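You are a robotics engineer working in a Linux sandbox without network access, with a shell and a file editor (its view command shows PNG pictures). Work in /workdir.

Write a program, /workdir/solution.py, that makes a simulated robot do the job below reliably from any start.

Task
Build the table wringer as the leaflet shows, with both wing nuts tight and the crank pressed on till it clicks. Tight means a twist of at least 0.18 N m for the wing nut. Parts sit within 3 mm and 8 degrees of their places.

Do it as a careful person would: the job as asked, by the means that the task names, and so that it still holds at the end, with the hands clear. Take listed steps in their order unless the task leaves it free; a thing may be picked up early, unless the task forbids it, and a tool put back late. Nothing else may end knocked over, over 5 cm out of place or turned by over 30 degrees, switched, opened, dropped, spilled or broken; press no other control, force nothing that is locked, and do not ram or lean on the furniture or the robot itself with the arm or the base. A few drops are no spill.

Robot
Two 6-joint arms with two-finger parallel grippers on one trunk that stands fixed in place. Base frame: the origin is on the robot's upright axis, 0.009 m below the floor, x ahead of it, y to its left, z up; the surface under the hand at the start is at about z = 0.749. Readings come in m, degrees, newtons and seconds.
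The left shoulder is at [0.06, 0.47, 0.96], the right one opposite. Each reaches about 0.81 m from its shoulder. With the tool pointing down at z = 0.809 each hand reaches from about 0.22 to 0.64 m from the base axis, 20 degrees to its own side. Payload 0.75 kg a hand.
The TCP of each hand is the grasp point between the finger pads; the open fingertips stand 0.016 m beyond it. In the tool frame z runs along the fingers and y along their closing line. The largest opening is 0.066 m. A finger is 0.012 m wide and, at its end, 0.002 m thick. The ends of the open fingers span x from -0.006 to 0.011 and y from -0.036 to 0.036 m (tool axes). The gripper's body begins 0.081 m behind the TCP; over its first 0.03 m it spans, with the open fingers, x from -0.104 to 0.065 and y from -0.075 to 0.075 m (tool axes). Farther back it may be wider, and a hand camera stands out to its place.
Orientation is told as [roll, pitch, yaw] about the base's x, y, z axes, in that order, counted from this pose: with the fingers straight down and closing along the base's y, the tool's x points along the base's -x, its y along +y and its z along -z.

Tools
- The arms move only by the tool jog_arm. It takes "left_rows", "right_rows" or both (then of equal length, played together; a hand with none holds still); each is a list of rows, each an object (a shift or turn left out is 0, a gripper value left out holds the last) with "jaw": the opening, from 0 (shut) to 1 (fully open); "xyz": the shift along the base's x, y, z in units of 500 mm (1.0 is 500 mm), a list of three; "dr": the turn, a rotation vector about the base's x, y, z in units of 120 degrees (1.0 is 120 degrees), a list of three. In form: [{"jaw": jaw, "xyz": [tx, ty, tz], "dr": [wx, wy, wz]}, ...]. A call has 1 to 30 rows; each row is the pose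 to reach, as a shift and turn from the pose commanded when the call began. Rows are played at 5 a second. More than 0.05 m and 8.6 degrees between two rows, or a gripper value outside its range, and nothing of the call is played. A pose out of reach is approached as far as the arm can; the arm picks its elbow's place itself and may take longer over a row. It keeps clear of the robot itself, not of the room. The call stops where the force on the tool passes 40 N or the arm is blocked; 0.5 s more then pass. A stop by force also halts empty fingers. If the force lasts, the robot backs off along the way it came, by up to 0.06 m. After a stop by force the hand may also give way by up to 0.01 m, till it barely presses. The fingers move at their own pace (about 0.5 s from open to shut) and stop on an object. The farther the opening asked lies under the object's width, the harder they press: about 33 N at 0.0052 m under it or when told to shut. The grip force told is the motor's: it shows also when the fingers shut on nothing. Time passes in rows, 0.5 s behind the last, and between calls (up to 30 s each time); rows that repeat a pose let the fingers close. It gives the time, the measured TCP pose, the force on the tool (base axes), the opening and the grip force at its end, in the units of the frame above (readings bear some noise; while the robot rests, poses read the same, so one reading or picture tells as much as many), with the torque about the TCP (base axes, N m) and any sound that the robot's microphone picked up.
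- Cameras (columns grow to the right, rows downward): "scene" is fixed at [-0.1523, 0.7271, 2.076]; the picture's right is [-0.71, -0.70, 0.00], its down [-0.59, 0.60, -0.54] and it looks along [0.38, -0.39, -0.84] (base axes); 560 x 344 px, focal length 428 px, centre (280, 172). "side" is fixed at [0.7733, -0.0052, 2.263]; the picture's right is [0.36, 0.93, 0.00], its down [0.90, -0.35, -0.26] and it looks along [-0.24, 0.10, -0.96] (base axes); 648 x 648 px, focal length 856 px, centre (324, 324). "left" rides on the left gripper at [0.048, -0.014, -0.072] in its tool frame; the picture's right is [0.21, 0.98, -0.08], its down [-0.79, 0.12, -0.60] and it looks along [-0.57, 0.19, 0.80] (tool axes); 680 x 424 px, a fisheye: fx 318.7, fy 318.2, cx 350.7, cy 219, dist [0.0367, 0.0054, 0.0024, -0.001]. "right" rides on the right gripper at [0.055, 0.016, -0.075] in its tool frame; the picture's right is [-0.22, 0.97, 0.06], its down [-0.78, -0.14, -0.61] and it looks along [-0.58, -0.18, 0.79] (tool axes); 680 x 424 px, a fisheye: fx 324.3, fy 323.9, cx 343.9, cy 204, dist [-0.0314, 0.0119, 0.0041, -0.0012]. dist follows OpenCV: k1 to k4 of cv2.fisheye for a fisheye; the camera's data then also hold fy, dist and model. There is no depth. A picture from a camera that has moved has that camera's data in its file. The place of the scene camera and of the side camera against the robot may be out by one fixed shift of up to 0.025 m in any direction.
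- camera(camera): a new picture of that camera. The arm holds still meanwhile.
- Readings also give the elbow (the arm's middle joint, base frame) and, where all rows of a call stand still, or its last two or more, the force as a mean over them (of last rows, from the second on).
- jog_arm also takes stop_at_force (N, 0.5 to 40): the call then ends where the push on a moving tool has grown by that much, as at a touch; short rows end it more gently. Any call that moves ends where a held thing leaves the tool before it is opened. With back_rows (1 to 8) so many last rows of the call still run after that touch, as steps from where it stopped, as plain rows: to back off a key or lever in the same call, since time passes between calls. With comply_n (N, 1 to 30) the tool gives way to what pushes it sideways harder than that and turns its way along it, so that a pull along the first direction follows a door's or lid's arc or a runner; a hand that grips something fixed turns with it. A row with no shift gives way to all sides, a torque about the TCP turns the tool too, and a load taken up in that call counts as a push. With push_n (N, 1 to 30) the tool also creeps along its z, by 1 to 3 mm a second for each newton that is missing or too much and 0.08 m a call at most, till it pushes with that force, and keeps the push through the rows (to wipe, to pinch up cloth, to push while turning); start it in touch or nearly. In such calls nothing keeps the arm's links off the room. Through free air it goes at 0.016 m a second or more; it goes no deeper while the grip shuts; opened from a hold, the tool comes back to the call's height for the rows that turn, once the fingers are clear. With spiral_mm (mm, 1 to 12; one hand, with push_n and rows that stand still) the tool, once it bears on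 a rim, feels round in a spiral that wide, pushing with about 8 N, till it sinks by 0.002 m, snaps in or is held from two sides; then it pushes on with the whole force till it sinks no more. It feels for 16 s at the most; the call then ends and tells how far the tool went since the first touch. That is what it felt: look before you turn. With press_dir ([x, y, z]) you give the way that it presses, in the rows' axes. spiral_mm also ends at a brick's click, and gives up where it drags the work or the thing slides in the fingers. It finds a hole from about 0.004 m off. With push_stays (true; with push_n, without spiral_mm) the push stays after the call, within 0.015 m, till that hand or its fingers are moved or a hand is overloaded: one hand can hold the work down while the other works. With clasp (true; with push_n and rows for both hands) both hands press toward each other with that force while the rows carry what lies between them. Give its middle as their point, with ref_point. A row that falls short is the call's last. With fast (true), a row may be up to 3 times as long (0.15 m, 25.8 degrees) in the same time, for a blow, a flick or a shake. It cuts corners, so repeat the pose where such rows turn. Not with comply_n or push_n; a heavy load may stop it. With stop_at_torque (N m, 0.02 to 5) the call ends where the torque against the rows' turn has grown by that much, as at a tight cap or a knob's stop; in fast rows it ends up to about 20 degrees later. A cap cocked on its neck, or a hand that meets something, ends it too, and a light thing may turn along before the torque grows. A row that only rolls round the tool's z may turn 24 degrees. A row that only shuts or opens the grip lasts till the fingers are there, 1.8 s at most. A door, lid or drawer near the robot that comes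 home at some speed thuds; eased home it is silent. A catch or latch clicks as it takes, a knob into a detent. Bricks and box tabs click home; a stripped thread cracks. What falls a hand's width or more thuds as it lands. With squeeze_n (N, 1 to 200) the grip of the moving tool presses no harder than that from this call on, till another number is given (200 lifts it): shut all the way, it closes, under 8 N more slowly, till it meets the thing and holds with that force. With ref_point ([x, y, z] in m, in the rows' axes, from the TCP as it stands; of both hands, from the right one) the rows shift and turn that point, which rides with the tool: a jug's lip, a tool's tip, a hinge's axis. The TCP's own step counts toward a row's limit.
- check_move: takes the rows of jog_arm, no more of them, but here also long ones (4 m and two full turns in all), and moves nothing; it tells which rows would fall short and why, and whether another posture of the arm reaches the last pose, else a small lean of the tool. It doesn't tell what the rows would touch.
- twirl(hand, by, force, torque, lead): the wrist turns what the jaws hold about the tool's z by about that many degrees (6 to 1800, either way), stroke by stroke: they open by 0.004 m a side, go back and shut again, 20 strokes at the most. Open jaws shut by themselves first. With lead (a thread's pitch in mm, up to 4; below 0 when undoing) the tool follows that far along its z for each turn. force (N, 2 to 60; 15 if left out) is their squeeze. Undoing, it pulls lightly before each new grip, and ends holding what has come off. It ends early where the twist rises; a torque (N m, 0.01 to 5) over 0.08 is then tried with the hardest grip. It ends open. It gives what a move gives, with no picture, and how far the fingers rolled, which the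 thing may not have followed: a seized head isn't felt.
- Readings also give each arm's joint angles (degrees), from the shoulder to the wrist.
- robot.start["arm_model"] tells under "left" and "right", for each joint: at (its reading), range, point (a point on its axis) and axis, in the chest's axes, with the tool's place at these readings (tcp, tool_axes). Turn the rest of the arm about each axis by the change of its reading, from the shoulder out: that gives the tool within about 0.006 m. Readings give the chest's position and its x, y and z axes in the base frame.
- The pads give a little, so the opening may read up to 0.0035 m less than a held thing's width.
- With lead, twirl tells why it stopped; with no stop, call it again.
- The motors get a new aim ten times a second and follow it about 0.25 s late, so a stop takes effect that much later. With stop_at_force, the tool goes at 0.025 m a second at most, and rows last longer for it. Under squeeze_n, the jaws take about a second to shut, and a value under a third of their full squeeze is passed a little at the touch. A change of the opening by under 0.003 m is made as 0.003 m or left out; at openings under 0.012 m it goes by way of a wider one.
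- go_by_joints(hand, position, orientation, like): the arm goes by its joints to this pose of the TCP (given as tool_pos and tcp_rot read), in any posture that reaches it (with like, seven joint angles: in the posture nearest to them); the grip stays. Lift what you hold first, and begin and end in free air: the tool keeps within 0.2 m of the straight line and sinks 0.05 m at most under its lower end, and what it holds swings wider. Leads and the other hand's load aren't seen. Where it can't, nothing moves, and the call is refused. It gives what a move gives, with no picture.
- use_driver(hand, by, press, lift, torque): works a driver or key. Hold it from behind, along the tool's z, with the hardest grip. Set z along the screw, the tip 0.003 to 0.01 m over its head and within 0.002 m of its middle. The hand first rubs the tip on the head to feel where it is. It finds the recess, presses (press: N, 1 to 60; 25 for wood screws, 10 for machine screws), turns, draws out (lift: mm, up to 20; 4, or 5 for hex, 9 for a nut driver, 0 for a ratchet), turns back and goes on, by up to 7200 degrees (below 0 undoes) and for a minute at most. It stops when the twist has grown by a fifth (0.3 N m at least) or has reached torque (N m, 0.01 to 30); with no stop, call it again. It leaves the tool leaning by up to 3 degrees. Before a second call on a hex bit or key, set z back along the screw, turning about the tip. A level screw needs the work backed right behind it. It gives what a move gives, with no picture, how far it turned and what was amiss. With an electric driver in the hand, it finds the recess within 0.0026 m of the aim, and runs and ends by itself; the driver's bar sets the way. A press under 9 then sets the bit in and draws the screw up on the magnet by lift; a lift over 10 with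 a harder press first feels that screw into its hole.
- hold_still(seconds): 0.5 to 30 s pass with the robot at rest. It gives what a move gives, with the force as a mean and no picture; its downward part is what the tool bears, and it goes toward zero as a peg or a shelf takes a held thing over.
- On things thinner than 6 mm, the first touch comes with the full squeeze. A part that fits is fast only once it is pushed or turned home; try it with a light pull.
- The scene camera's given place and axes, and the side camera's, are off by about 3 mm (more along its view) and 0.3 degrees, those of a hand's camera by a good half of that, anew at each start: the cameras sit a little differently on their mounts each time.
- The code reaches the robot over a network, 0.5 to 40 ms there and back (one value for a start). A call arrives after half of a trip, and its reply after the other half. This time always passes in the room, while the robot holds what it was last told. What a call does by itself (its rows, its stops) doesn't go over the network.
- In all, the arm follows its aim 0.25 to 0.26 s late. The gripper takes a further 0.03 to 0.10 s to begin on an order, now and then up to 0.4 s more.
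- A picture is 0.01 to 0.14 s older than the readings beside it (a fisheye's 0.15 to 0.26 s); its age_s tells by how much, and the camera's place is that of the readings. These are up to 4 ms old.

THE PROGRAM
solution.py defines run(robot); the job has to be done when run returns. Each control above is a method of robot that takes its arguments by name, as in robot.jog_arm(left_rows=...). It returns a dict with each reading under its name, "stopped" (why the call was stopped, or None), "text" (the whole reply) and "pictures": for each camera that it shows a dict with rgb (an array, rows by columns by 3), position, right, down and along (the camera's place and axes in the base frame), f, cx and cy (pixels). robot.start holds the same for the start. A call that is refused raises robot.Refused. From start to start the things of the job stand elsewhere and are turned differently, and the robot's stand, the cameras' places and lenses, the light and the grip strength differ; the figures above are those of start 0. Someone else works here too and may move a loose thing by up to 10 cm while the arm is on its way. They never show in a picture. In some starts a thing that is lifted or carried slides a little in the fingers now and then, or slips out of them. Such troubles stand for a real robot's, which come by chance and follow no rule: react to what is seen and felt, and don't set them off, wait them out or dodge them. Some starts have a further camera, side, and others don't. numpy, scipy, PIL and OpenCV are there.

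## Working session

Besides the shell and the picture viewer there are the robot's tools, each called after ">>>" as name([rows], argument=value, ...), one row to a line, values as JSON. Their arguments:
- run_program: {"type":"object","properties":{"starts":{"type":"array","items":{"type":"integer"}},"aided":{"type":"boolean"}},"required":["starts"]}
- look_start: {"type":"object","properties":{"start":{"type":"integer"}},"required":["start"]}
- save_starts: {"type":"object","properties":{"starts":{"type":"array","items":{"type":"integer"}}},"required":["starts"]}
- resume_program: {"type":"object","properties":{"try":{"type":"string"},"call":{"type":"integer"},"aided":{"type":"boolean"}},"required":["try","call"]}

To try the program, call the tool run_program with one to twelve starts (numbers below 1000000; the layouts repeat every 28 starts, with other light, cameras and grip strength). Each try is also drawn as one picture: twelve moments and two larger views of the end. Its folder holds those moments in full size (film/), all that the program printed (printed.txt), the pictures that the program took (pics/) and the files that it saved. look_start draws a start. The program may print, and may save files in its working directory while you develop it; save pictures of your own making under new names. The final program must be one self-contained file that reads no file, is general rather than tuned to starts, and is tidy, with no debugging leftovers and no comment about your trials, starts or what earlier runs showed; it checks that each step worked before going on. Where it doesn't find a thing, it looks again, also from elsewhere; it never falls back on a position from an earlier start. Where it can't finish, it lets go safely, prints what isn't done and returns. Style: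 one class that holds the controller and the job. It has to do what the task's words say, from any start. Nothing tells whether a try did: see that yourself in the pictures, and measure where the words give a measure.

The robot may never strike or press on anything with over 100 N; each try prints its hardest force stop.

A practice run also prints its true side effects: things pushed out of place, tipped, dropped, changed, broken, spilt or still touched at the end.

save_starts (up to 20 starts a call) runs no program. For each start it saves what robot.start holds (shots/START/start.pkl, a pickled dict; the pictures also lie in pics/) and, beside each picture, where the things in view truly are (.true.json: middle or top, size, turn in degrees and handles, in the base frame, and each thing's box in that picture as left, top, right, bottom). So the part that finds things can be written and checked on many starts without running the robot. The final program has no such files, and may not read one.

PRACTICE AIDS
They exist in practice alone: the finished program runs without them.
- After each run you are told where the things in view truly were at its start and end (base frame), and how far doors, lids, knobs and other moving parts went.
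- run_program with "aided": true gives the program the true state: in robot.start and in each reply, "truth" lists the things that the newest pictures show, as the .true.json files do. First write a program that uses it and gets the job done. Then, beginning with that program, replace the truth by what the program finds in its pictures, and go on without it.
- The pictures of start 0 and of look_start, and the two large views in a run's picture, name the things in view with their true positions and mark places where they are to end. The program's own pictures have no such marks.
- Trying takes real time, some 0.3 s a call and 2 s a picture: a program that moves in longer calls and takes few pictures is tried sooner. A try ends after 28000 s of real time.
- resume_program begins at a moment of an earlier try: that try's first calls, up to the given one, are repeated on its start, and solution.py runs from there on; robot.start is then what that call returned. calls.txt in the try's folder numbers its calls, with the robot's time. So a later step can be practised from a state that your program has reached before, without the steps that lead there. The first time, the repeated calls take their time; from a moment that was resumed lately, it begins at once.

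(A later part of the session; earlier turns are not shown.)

```bash
cd /workdir; dev/lg 019 | head -300
```

```text
== /workdir/runs/019_start28
 63 117 missing ['bearing', 'wing nut']
 63 117 LEG bar left cost 5.1 at [424.9 605.4 751.3] tilt 0 [380.4 757.4 744.9]
 79 143 LEG pan left cost 6.0 at [544.2 436.6 752.6] tilt 0 [619.5 610.6 744.9]
 104 178 pulled frame [-5.5 1.1 0. 0. 0. -0.7] 
 128 218 pulled frame [-25.7 -18. 0. 0. 0. -8.6] 
 140 233 LEG pan left cost 0.7 at [619.5 610.6 753.8] tilt 0 seat
 160 266 SEAT pan [-3.5 0.6 0.5 1.6 2.1 0.2] [-2.7 -0.7 4.1] tilt 2 yaw -60.0 z [0.757, 0.781]
 162 270 SEAT pan [-3.9 0.2 3.6 -0. 1.9 -0.8] [-2.7 -0.7 4.1] tilt 2 yaw -60.0 z [0.757, 0.781]
 162 270 LEG pan left cost 0.7 at [436.3 440.6 768. ] tilt 2 seat
 189 303 SEAT pan [ 8.2 0.2 1.2 1. -1.1 0.6] [ 7.6 -0.9 4.1] tilt 2 yaw -60.0 z [0.757, 0.781]
 191 307 SEAT pan [ 8. -0. 3.5 -0.3 -1.3 -0.9] [ 7.6 -0.9 4.1] tilt 2 yaw -60.0 z [0.757, 0.781]
 191 307 LEG pan left cost 0.6 at [430.7 450.5 767.9] tilt 16 seat
 199 317 STOP jog_arm stopped in row 4 (left hand): the held thing left the tool; the commanded pose is now the measured one
 215 339 SEAT pan [-0.3 -3.2 -4.7 -0.1 1.1 -0.9] [ 4.5 -14.2 7.1] tilt 0 yaw -63.0 z [0.763, 0.781]
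 221 348 SEAT pan [ 3.8 -3.7 -5.4 0.2 1. -1.5] [ 4.5 -14.2 7.1] tilt 0 yaw -63.0 z [0.763, 0.781]
 221 348 LEG pan left cost 1.7 at [435.8 449.1 759. ] tilt 1 seat
 223 350 SETBACK it is not where it was
 277 415 SETBACK it is nowhere to be seen
 332 477 SETBACK it is nowhere to be seen
 387 541 SETBACK it is nowhere to be seen
 442 605 SETBACK it is nowhere to be seen
 497 668 SETBACK it is nowhere to be seen
 516 694 LEG pan left cost 0.4 at [527.6 431.8 757.4] tilt 0 seat
 518 698 SETBACK it is not where it was
 572 766 SETBACK it is nowhere to be seen
 629 837 SETBACK it is nowhere to be seen
 File "solution.py", line 2258, in run
 File "solution.py", line 2268, in main
 File "solution.py", line 2168, in persist
 raise Setback(why)
<run_path>.Setback: it is nowhere to be seen
 631 840 == checkpoint end cpu 123
== /workdir/runs/019_start33
 42 67 missing []
 42 67 LEG bar left cost 5.2 at [572.8 478.2 749.6] tilt 0 [402.8 740.6 743.2]
 56 90 LEG pan left cost 5.9 at [327.6 407.8 751.9] tilt 15 [539.3 652.2 743.2]
 92 144 pulled frame [-17.3 6. 0. 0. 0. -6.6] 
 104 160 LEG pan left cost 0.6 at [539.3 652.2 751.6] tilt 15 seat
 125 192 SEAT pan [-5.1 1.4 3.3 0.1 1.3 -0.1] [-5.9 1.3 3.1] tilt 2 yaw -78.0 z [0.755, 0.778]
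 127 195 SEAT pan [-5.8 1. 3.7 0.9 0.8 0.6] [-5.9 1.3 3.1] tilt 2 yaw -78.0 z [0.755, 0.778]
 127 195 LEG pan left cost 0.7 at [456.1 424.4 767.2] tilt 1 seat
 146 221 SEAT pan [ 0.3 0.7 -0.2 -0.3 -0.3 0.1] [0.2 1. 0.1] tilt 0 yaw -78.0 z [0.755, 0.772]
 148 224 SEAT pan [1.2 2. 1. 1.4 0.7 0.2] [0.2 1. 0.1] tilt 0 yaw -78.0 z [0.755, 0.772]
 148 224 SETBACK no hand can get at it
 150 228 SETBACK no hand can get at it
 152 231 SETBACK no hand can get at it
 154 234 SETBACK no hand can get at it
 156 236 SETBACK no hand can get at it
 158 239 SETBACK no hand can get at it
 160 242 SETBACK no hand can get at it
 162 245 SETBACK no hand can get at it
 164 248 SETBACK no hand can get at it
 166 251 SETBACK no hand can get at it
 168 253 SETBACK no hand can get at it
 170 256 SETBACK no hand can get at it
 File "solution.py", line 2258, in run
 File "solution.py", line 2268, in main
 File "solution.py", line 2168, in persist
 raise Setback(why)
<run_path>.Setback: no hand can get at it
 172 259 == checkpoint end cpu 53
== /workdir/runs/019_start35
 49 84 missing []
 49 84 LEG wing left cost 0.9 at [381.5 212.7 739.6] tilt 0 odd
 62 111 LEG bar left cost 5.1 at [530.4 564.1 739.5] tilt 0 [466. 633.5 733.3]
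 78 129 LEG pan left cost 6.0 at [460.3 311.6 740. ] tilt 0 [358.5 608.9 733.3]
 116 179 pulled frame [-6. -0.8 0. 0. 0. -5.4] 
 128 194 LEG pan left cost 0.7 at [358.5 608.9 741.7] tilt 15 seat
 137 210 STOP jog_arm stopped in row 22 (left hand): the held thing left the tool; the commanded pose is now the measured one
 137 210 TEXT heard: thud
 137 210 SETBACK the arm was stopped on its way
 152 228 LEG pan right cost 8.3 at [ 252.5 -171.4 743.2] tilt 15 [458.4 -11.2 735.2]
 155 236 SETBACK it is not where it was
 161 242 SETBACK no grip is within reach
 163 246 SETBACK no grip is within reach
 165 249 SETBACK no grip is within reach
 167 252 SETBACK no grip is within reach
 169 256 SETBACK no grip is within reach
 171 259 SETBACK no grip is within reach
 173 263 SETBACK no grip is within reach
 175 266 SETBACK no grip is within reach
 177 269 SETBACK no grip is within reach
 179 272 SETBACK no grip is within reach
 File "solution.py", line 2258, in run
 File "solution.py", line 2268, in main
 File "solution.py", line 2168, in persist
 raise Setback(why)
<run_path>.Setback: no grip is within reach
 181 276 == checkpoint end cpu 58
== /workdir/runs/019_start48
 68 112 missing ['brass block', 'wing nut']
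 68 112 LEG beari left cost 5.4 at [523.8 554. 743.1] tilt 0 [458. 283.9 733.1]
 82 138 LEG bar left cost 4.5 at [748.7 505.7 740.7] tilt 30 [618.7 580.7 734. ]
 91 152 LEG bar left cost 7.0 at [620.4 573.3 739.7] tilt 15 [381.7 425.5 733.1]
 105 177 LEG bar left cost 6.2 at [381.7 425.5 739.7] tilt 15 [381.7 425.5 733.1]
 119 192 LEG bar left cost 6.2 at [381.7 425.5 739.7] tilt 15 [381.7 425.5 733.1]
 133 207 LEG pan left cost 10.5 at [607.6 307.2 738.7] tilt 0 [645.8 658.6 733.1]
 147 227 LEG pan left cost 9.4 at [645.8 658.6 741.6] tilt 15 [645.8 658.6 733.1]
 163 246 LEG pan left cost 9.4 at [645.8 658.6 741.6] tilt 15 [645.8 658.6 733.1]
 179 262 LEG pan left cost 9.4 at [645.8 658.6 741.6] tilt 15 [645.8 658.6 733.1]
 204 293 STOP jog_arm stopped in row 4 (left hand): the arm was blocked; the commanded pose is now the measured one
 205 295 STOP jog_arm stopped in row 8 (left hand): the arm was blocked; the commanded pose is now the measured one
 206 297 STOP jog_arm stopped in row 8 (left hand): the arm was blocked; the commanded pose is now the measured one
 207 299 STOP jog_arm stopped in row 8 (left hand): the arm was blocked; the commanded pose is now the measured one
 211 303 pulled frame [ -11. -232.5 0. 0. 0. -1.9] 
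 211 303 SETBACK no grip is within reach
 213 310 SETBACK no grip is within reach
 215 314 SETBACK no grip is within reach
 217 317 SETBACK no grip is within reach
 235 342 STOP jog_arm stopped in row 5 (left hand): the arm was blocked; the commanded pose is now the measured one
 236 344 STOP jog_arm stopped in row 7 (left hand): the arm was blocked; the commanded pose is now the measured one
 237 347 STOP jog_arm stopped in row 8 (left hand): the arm was blocked; the commanded pose is now the measured one
 238 349 STOP jog_arm stopped in row 7 (left hand): the arm was blocked; the commanded pose is now the measured one
 242 353 pulled frame [-17.8 6.2 0. 0. 0. -7.2] 
 242 353 LEG beari left cost 5.8 at [458. 283.9 742.5] tilt 15 [404.4 675.3 733.1]
 257 376 LEG buffe left cost 5.5 at [442.3 416.7 743.1] tilt 0 [471.7 264.8 733.1]
 271 396 LEG bar left cost 7.0 at [381.7 425.5 739.7] tilt 15 [392.3 404.6 733.1]
 285 418 LEG bar left cost 6.8 at [392.3 404.6 739.7] tilt 15 [392.3 404.6 733.1]
 299 433 LEG bar left cost 6.8 at [392.3 404.6 739.7] tilt 15 [392.3 404.6 733.1]
 313 448 LEG bar left cost 6.8 at [392.3 404.6 739.7] tilt 15 [392.3 404.6 733.1]
 348 494 pulled frame [10.7 9.4 0. 0. 0. 3.2] 
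 360 509 LEG pan left cost 1.5 at [645.8 658.6 741.6] tilt 15 seat
 383 545 SEAT pan [ 2.9 0.4 0.3 0.2 -0.1 0.6] [14.3 0.6 3.9] tilt 2 yaw 112.0 z [0.744, 0.767]
 385 548 SEAT pan [11.5 3.1 -0.8 -0.9 -2.1 0. ] [14.3 0.6 3.9] tilt 2 yaw 112.0 z [0.744, 0.767]
 385 548 LEG pan left cost 0.7 at [518.9 477.7 750. ] tilt 2 seat
 404 572 SEAT pan [ 0.8 3.5 -0.8 0.9 -0.1 -0.1] [4.5 5.7 5.9] tilt 0 yaw 112.0 z [0.75, 0.767]
 406 575 SEAT pan [ 4.3 4.2 2. -0.3 -0.8 0.5] [4.5 5.7 5.9] tilt 0 yaw 112.0 z [0.75, 0.767]
 406 575 LEG pan left cost 0.8 at [517.1 484.6 752.8] tilt 1 seat
 427 605 SEAT pan [ 4.3 0.9 -0.1 0.9 0.1 -0.4] [8. 1. 3.9] tilt 2 yaw -68.0 z [0.744, 0.767]
 429 608 SEAT pan [ 7.6 1.4 1.1 0.2 -1.1 0.5] [8. 1. 3.9] tilt 2 yaw -68.0 z [0.744, 0.767]
 429 608 LEG pan left cost 1.2 at [515.8 480.5 751.9] tilt 14 seat
 444 627 STOP jog_arm stopped in row 4 (left hand): the force on the tool passed its limit at 40 N (the readings are from after the stop); the command
 449 631 SEAT pan [ 1.8 1. 0.5 -0.1 -0.2 0. ] [0.4 0.9 0.9] tilt 0 yaw -68.0 z [0.744, 0.761]
 451 634 SEAT pan [ 1. 1.4 0.7 -0.1 -0.4 0.4] [0.4 0.9 0.9] tilt 0 yaw -68.0 z [0.744, 0.761]
 451 634 LEG beari left cost 0.7 at [404.4 675.3 742.5] tilt 15 seat
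 471 661 SEAT beari [ 1.3 -1. -0.7 0.1 -0.1 -0.3] [-0.3 -0.4 0.2] tilt 0 yaw 112.0 z [0.793, 0.812]
 471 661 LEG beari right cost 15.8 at [ 617.3 -125.7 743.6] tilt 30 [ 389.5 -125.7 735.7]
 487 683 LEG beari left cost 9.0 at [ 389.5 -125.7 745.1] tilt 42 [404.4 675.3 735.7]
 505 712 LEG beari left cost 0.5 at [404.4 675.3 745.1] tilt 15 seat
 523 737 SEAT beari [ 0.1 -0.1 -1. -0. -0.4 -0.5] [0.3 0.4 0.2] tilt 0 yaw -68.0 z [0.793, 0.812]
 523 737 LEG cream left cost 0.7 at [479.3 70. 758.8] tilt 20 seat
 543 765 SEAT cream [ 0.8 0.8 0.2 0. -0.7 0.1] [0.7 0.4 1.4] tilt 90 yaw -158.0 z [0.793, 0.834]
 545 768 SEAT cream [ 1.7 1. 0.2 0. -0.1 0. ] [0.7 0.4 1.4] tilt 90 yaw -158.0 z [0.793, 0.834]
 545 768 LEG grey left cost 0.2 at [400.8 76.7 758.1] tilt 15 seat
 563 793 SEAT grey [ 1.5 0.9 1.2 0. 0.6 -0.3] [1.3 0.5 0.8] tilt 90 yaw -158.0 z [0.829, 0.872]
 565 795 SEAT grey [ 0.5 0.9 2.5 0. -0.1 0.1] [1.3 0.5 0.8] tilt 90 yaw -158.0 z [0.829, 0.872]
 565 795 LEG brass right cost 6.5 at [ 422.3 -209.3 755.1] tilt 15 [385.4 39.1 735.7]
 580 817 LEG brass left cost 0.5 at [385.4 39.1 757.4] tilt 15 seat
 599 843 SEAT brass [-0.1 -0.3 -0.3 -0.1 0.1 -0.1] [-0.7 -1.3 -2.6] tilt 2 yaw 112.0 z [0.852, 0.896]
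 635 885 LEG brass right cost 6.4 at [ 444.9 -163.7 758.7] tilt 15 [387.8 16.5 735.7]
 650 903 LEG brass left cost 0.7 at [387.8 16.5 757.4] tilt 15 seat
 669 931 SEAT brass [ 0.1 -0.6 1.2 0.1 0.1 -0.4] [ 0.3 0.4 -2.6] tilt 2 yaw -68.0 z [0.852, 0.896]
 669 931 LEG buffe left cost 0.4 at [471.7 264.8 742. ] tilt 0 seat
 687 954 SEAT buffe [ 0.7 -0.7 0.2 0.3 -0.5 0. ] [-0.7 -1.3 -1.2] tilt 2 yaw 123.0 z [0.886, 0.905]
 687 954 LEG buffe right cost 6.1 at [ 460.6 -325.3 742.8] tilt 15 [382. 21.1 735.7]
 702 975 LEG buffe left cost 0.6 at [382. 21.1 744.7] tilt 15 seat
 739 1025 SEAT buffe [ 0.1 -0.4 0.8 0.2 -0.4 0. ] [ 0.7 1.3 -1.2] tilt 1 yaw 172.0 z [0.886, 0.905]
 739 1025 LEG bar left cost 0.2 at [392.3 404.6 739.7] tilt 15 seat
 758 1048 SEAT bar [-0.4 0.3 0.4 0.3 0.4 0.1] [-0.9 0.4 -0.4] tilt 0 yaw -68.0 z [0.906, 0.919]
 760 1050 SEAT bar [-1.1 0.8 0.2 -0.6 0. -0. ] [-0.9 0.4 -0.4] tilt 0 yaw -68.0 z [0.906, 0.919]
 760 1050 == checkpoint end cpu 130
```

```bash
cd /workdir; wc src/*; cat src/j_handle.py src/k_fasten.py src/l_job.py dev/x3.py
```

```text
   144    560   4127 src/a_geom.py
   144    896   7278 src/b_shape.py
   210   1407   9830 src/c_parts.py
   122    759   5782 src/d_arm.py
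   241   1483  12011 src/e_see.py
   194   1340  10381 src/f_find.py
   293   2014  15077 src/f_plan.py
    84    599   4788 src/f_tow.py
   142    820   7178 src/g_move.py
   273   1668  15479 src/h_look.py
    63    371   3773 src/i_plan.py
   235   1409  12995 src/j_handle.py
     8     17    207 src/k_fasten.py
    44    182   1811 src/l_job.py
  2197  13525 110717 total

    # ------------------------------------------------------------ handling

    def set_jaws(self, arm, opening, squeeze=200):
        rows = [{"jaw": float(np.clip(opening / OPEN, 0, 1))}] * (2 if squeeze == 200 else 5)
        self.note(self.robot.jog_arm(**{arm.name + "_rows": rows}, squeeze_n=squeeze))

    def withdraw(self, arm, back=0.0, up=0.0):
        """Draws the tool back along itself and up, as far as the arm reaches."""
        goal = raised(arm, solve(arm, arm.tool @ shift(z=-back)), up or 1e-6)
        self.follow(arm, paced(arm.name, np.linspace(arm.aim, goal, 9), 0.02))

    def grasp(self, leg, thing):
        arm, grip, planned = leg.arm, leg.twin @ leg.grip.pose, thing.pose
        wide = min(leg.grip.opening + 0.02, OPEN) if thing.kind.small else OPEN
        self.travel(arm, thing.pose @ grip @ shift(z=-0.07), wide)
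        self.see_lying(self.look(arm), thing, True)
        if norm(gap(thing.pose @ grip, planned @ grip) / [0.02, 0.02, 0.02, 0.3, 0.3, 0.3]) > 1:
            raise Setback("it has moved")
        self.line(arm, thing.pose @ grip @ shift(z=-0.032), pace=0.02, opening=leg.grip.opening)
        self.see_lying(self.look(arm), thing, False)
        self.settle(arm, thing.pose @ grip @ shift(z=-0.032), 3, 1)
        if self.line(arm, thing.pose @ grip, pace=0.015, free=False):
            raise Setback("the fingers ran into something")
        self.settle(arm, thing.pose @ grip, 1.3, 2, free=False)
        self.trace("grasp", None, thing, gap(arm.tool, thing.pose @ grip))
        self.set_jaws(arm, 0, 14 if thing.kind.name == "buffer" else 200)
        arm.load, arm.grip = thing, leg.grip
        aside = (inv(arm.tool) @ thing.pose @ grip)[:3, 3] * [1, 0, 1]
        arm.hold = shift(*aside) @ inv(leg.grip.pose)

    def check_load(self, arm):
        """Makes sure that the part is still held, and gives the view that shows how."""
        self.trace("width", None, arm.load, [arm.width - arm.grip.width, 0, 0, 0, 0, 0])
        if not -0.008 < arm.width - arm.grip.width < 0.005:
            raise Setback("it is not held as it should be")
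        view = self.look(arm)
        self.see_load(arm, view)
        return view

    def release(self, arm):
        self.set_jaws(arm, max(arm.grip.opening, arm.width + 0.008))
        arm.load = None
        self.withdraw(arm, back=0.04)

    def put_down(self, arm, pose, settled, checked=True):
        self.travel(arm, shift(z=0.025) @ pose @ inv(arm.hold))
        if checked:
            self.check_load(arm)
        self.settle(arm, shift(z=0.012) @ pose @ inv(arm.hold), 2, 1)
        self.line(arm, shift(z=-0.001) @ pose @ inv(arm.hold), pace=0.008, free=False)
        self.trace("down", None, arm.load, gap(arm.tool @ arm.hold, pose))
        arm.load.pose, arm.load.grudges = settled, 0
        self.release(arm)

    def set_aside(self, arm):
        """Puts the load down at a handy place, however it is held."""
        thing = arm.load
        stops, ground = self.stops_for(thing, 4), self.ground(thing)
        poses = stops.poses[:, None] @ thing.kind.twins
        places = poses[..., :2, 3]
        costs = (effort(arm, shift(z=0.003) @ poses @ inv(arm.hold), arm.width + 0.01, ground) + stops.costs[:, None]
                 + 5 * norm(places - arm.tool[:2, 3]) + 30 * np.maximum(norm(places - SHOULDER[arm.name][:2]) - 0.48, 0)
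                 + 4 * (1 - poses[..., 2, :3] @ (arm.tool @ arm.hold)[2, :3]))
        if np.isinf(costs.min(initial=np.inf)):
            raise Setback("there is no room to put it down")
        i, j = np.unravel_index(costs.argmin(), costs.shape)
        self.put_down(arm, poses[i, j], stops.poses[stops.settles[i]], False)

    def recover(self):
        """Frees the working hand after a setback: a part that is still held is put down."""
        for _ in range(3):
            arm = self.busy
            try:
                if arm and arm.load and arm.width < 1.2 * MM:
                    arm.load.pose = arm.tool @ arm.hold
                    self.lose(arm.load)
                    arm.load = None
                if arm and arm.load:
                    self.set_aside(arm)
                elif arm:
                    self.set_jaws(arm, arm.width + 0.008)
                    self.withdraw(arm, back=0.04)
                return
            except (Setback, self.robot.Refused):
                self.note(self.robot.hold_still(seconds=1))

    def line_up(self, arm, place):
        """Brings the load to a place given in the frame's axes; gives the frame's pose as seen."""
        kind = arm.load.kind
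        for last in (False, False, True):
            base = self.see_frame(self.check_load(arm))
            error = misfit(kind.name, inv(base) @ arm.tool @ arm.hold, place)
            self.trace("lineup", None, arm.load, error)
            if last or norm(error * [1, 1, 0.35, 0.04, 0.04, kind.form.radius + 0.02]) < 2.5 * MM:
                return base
            self.settle(arm, base @ place @ inv(arm.hold), 1.5, 2)

    def lower(self, arm, base, seat, *heights, pace=0.006):
        """Lowers the load to some heights over its seat; tells by how much it fell short."""
        self.line(arm, *(base @ shift(z=z) @ seat @ inv(arm.hold) for z in heights), pace=pace, free=False)
        error = gap(inv(base) @ arm.tool @ arm.hold, shift(z=heights[-1]) @ seat)
        self.trace("lower %.0f" % (heights[-1] * 1e3), None, arm.load, error)
        return error[2]

    def insert(self, arm, seat):
        """Lowers the load into the frame, trying a little to each side if it lands on top."""
        thing = arm.load
        lined_up, entry, let_go = np.array(STAGES[thing.kind.name]) * self.scale * MM
        self.travel(arm, self.frame.pose @ shift(z=lined_up + 0.012) @ seat @ inv(arm.hold))
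        for aside in SIDESTEPS:
            aim = shift(*aside) @ seat
            base = self.line_up(arm, shift(z=lined_up) @ aim)
            if (self.lower(arm, base, aim, entry + 0.003, max(entry - 0.009, let_go)) < 0.005
                    and self.lower(arm, base, seat, let_go - 0.001, pace=0.012) < 0.006):
                if thing.kind.name == "pan":
                    self.line(arm, *base @ shift(*RUB.T) @ seat @ inv(arm.hold), pace=0.006, free=False)
                thing.pose = self.frame.pose @ seat
                return self.release(arm)
            self.line(arm, base @ shift(z=lined_up) @ seat @ inv(arm.hold), pace=0.015)
        raise Setback("it does not go in")

    def seat_error(self, thing):
        """How far a part is seen to lie from its seat, in the frame's axes."""
        kind, views, errors = thing.kind, [], []
        seat, lies = seat_of(kind.name, thing.end, self.scale), inv(self.frame.pose) @ thing.pose
        ends = 0 if kind.small or kind.name == "crank" else 0.1
        for end in 2 * SIDES:
            spot = apply(thing.pose, [end * ends, 0, kind.form.centre[2]])
            views.append(self.inspect(spot, 0.14 if kind.small else 0.17, [thing], views, ["left"]))
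            base = self.see_frame(views[-1])
            prior = expect(kind.form, base @ lies, (2.5, 1.5, 2.5, 1.5, 1.5, 1.5), base)
            found = track(views[-1], prior, self.bodies(thing), 600)
            self.trace("seated", views[-1], thing, found)
            if found.score > 0.2 and found.count > 30:
                lies = inv(base) @ nearest_twin(kind, found.pose, base @ seat)
                errors.append(misfit(kind.name, lies, seat))
                self.trace("SEAT", None, thing, errors[-1])
                if len(errors) > 1 or not ends and sits(errors[0]):
                    thing.pose = self.frame.pose @ lies
                    return np.mean(errors, 0)
        self.lose(thing)
        raise Setback("it is not seen at its seat")

    def slide_roller(self, roller, by):
        """Lifts a roller a little and moves it along its axis."""
        seats, efforts = self.seatings(roller, self.frame.pose)
        a, g, t = np.unravel_index(efforts.argmin(), efforts.shape)
        leg = Record(arm=self.arms[HANDS[a]], grip=roller.kind.grips[g], twin=roller.kind.twins[t])
        self.grasp(leg, roller)
        arm, start = leg.arm, leg.arm.tool
        along = shift(*self.frame.pose[:3, 0] * by)
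        self.line(arm, shift(z=0.008) @ start, shift(z=0.008) @ along @ start, pace=0.006)
        self.settle(arm, shift(z=0.004) @ along @ start, 1, 3)
        self.line(arm, shift(z=-0.002) @ along @ start, pace=0.006, free=False)
        roller.pose = along @ roller.pose
        self.release(arm)

    def advance(self, thing):
        """Carries a part over one leg of its way; tells whether that brought it to its seat."""
        if thing.pose is None:
            self.search_again(thing)
        leg = self.next_leg(thing)
        self.trace("leg", None, thing, leg)
        arm = leg.arm
        thing.grudges = thing.grudges + np.array([[[1.5 * (arm is other and leg.grip is grip)] for grip in thing.kind.grips]
                                                  for other in self.arms.values()])
        self.grasp(leg, thing)
        if not leg.lifts:
            self.line(arm, leg.stop @ inv(arm.hold), pace=0.012, free=False)
            thing.pose = level(arm.tool @ arm.hold, self.table)
            return self.release(arm)
        self.withdraw(arm, up=0.045)
        if leg.grip.width is None:
            return self.set_aside(arm)
        self.check_load(arm)
        if leg.stop is not None:
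            return self.put_down(arm, leg.stop, leg.settled)
        seats, efforts = self.seatings(thing, self.frame.pose)
        fit_in = {"wing nut": self.start_nut, "crank": self.slip_crank_on}.get(thing.kind.name, self.insert)
        fit_in(arm, seats[efforts[leg.choice].argmin()])
        return True

    def pull_frame(self, pull):
        """Takes the frame by a post and slides it along, leading the soft joints by the load."""
        arm, frame = self.arms["left"], self.frame
        grips = rz(90 - 90 * pull.end) @ np.array([grip.pose for grip in frame.kind.grips])
        opening, poses = frame.kind.grips[0].opening, np.array([frame.pose, *pull.poses[3::3]])
        costs = (effort(arm, poses[:, None] @ grips, opening, self.ground(frame), 0).max(0)
                 + np.minimum(effort(arm, frame.pose @ grips, OPEN, self.ground(), 0.06), 20))
        grip = grips[costs.argmin()]
        self.travel(arm, frame.pose @ grip @ shift(z=-0.1), opening + 0.01)
        seen = self.see_frame(self.look(arm), 5, 2)
        self.line(arm, seen @ grip @ shift(z=-0.08), pace=0.02)
        if self.line(arm, seen @ grip, pace=0.025):
            raise Setback("the fingers ran into something")
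        self.settle(arm, seen @ grip, 2, 1)
        self.set_jaws(arm, 0)
        grip = inv(level(seen, self.table)) @ arm.tool
        post = (grip @ TIP)[:3, 3]
        start, goal = apply(seen, post)[:2], apply(pull.poses[-1], post)[:2]
        way, frame.pose = unit(goal - start), level(seen, self.table)
        force, stops = np.append(7 * way, 11), 0
        for _ in range(12 + int(norm(goal - start) / 0.01)):
            left = (goal - apply(frame.pose, post)[:2]) @ way
            if left < 0.005 or stops > 3:
                break
            target = goal - way * max(left - 0.025, 0)
            tool = towed(frame.pose, post, target[None], self.scale, 1)[0, 0] @ grip
            joints = solve(arm, tool)
            levers = levers_of(arm.name, joints)
            led = joints + np.degrees(levers @ force / STIFFNESS)
            count = 4 + int(np.abs(led - arm.aim).max() / 2)
            stops += bool(self.follow(arm, np.linspace(arm.aim, led, count)[1:], free=False))
            frame.pose = level(arm.tool @ inv(grip), self.table)
            frame.pose[:2, 3] += (arm.tool @ TIP)[:2, 3] - apply(frame.pose, post)[:2]
            lag = np.append(target - apply(frame.pose, post)[:2], 0)
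            more = 0.7 * np.linalg.solve(levers.T / STIFFNESS @ levers, lag)[:2]
            self.trace("pull %.0f F%s read%s w%.0f" % (left * 1e3, force, self.reply["left_ft_force"], arm.width * 1e3), None, frame, gap(arm.tool, tool))
            force[:2] += more * min(1, 6 / norm(more))
            force[:2] *= min(1, 30 / norm(force[:2]))
        self.follow(arm, np.linspace(arm.aim, solve(arm, frame.pose @ grip), 5)[1:], free=False)
        self.set_jaws(arm, opening + 0.015)
        self.withdraw(arm, back=0.1)
        frame.pose = level(self.see_frame(self.look(arm), 8, 3), self.table)

    def study_frame(self):
        """Looks at the frame from all round, to calibrate the left arm where it will work."""
        views, anchor = [], self.frame.pose.copy()
        for end in 3 * SIDES:
            spot = apply(anchor, np.array([end * CHEEK, 0, 130]) * self.scale * MM)
            views.append(self.inspect(spot, 0.2, [self.frame], views[-2::-2], ["left"]))
            self.sightings += self.sight(views[-1], self.see_frame(views[-1], 5, 2), anchor)
        self.recalibrate()
        return True

    # ------------------------------------------------------------ nuts and crank

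    def start_nut(self, arm, seat):
        raise KeyError

    def slip_crank_on(self, arm, seat):
        raise KeyError

    # ------------------------------------------------------------ the job

    def persist(self, step, *args, tries=12):
        """Repeats a step until it tells that it is done, getting over setbacks on the way."""
        why = "it takes too many attempts"
        for _ in range(tries):
            try:
                if step(*args):
                    return
            except (Setback, self.robot.Refused) as setback:
                why = str(setback)
                self.trace("setback", None, None, why)
                self.recover()
        raise Setback(why)

    def clear_away(self, thing):
        self.advance(thing)
        return not any(thing is other for other in self.in_the_way())

    def draw_frame_near(self):
        """Slides the frame towards where the left hand can work on it upright, clearing its way."""
        pulls = self.next_pulls()[1]
        self.swept = [self.frame.pose, *(pose for pull in pulls for pose in pull.poses)]
        for thing in self.in_the_way():
            with suppress(Setback):
                self.persist(self.clear_away, thing, tries=4)
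        self.swept = []
        if pulls:
            self.pull_frame(pulls[0])
            self.trace("pulled", None, self.frame, gap(self.frame.pose, pulls[0].poses[-1]))
        return not pulls

    def fit_part(self, thing):
        """Takes a part one step on; tells whether it is then seen to sit in its place."""
        if not self.advance(thing):
            return False
        error = self.seat_error(thing)
        for _ in range(4):
            if "roller" in thing.kind.name and abs(error[0]) > 1.3 * MM and error[2] < 3 * MM:
                self.slide_roller(thing, -error[0])
                error = self.seat_error(thing)
        thing.seated = sits(error)
        return thing.seated
def main(J):
    J.map_table(); checkpoint(J,'map'); log('missing',[t.kind.name for t in J.things if t.pose is None])
    J.persist(J.draw_frame_near); p=J.frame.pose; J.persist(J.study_frame); log('study',six(gap(J.frame.pose,p)),J.residuals)
    for n in list(STAGES)[:7]:
        for t,e in zip(J.named(n),SIDES):
            checkpoint(J,n[:3]+str(e)); t.end=e
            J.persist(J.fit_part,t)
```

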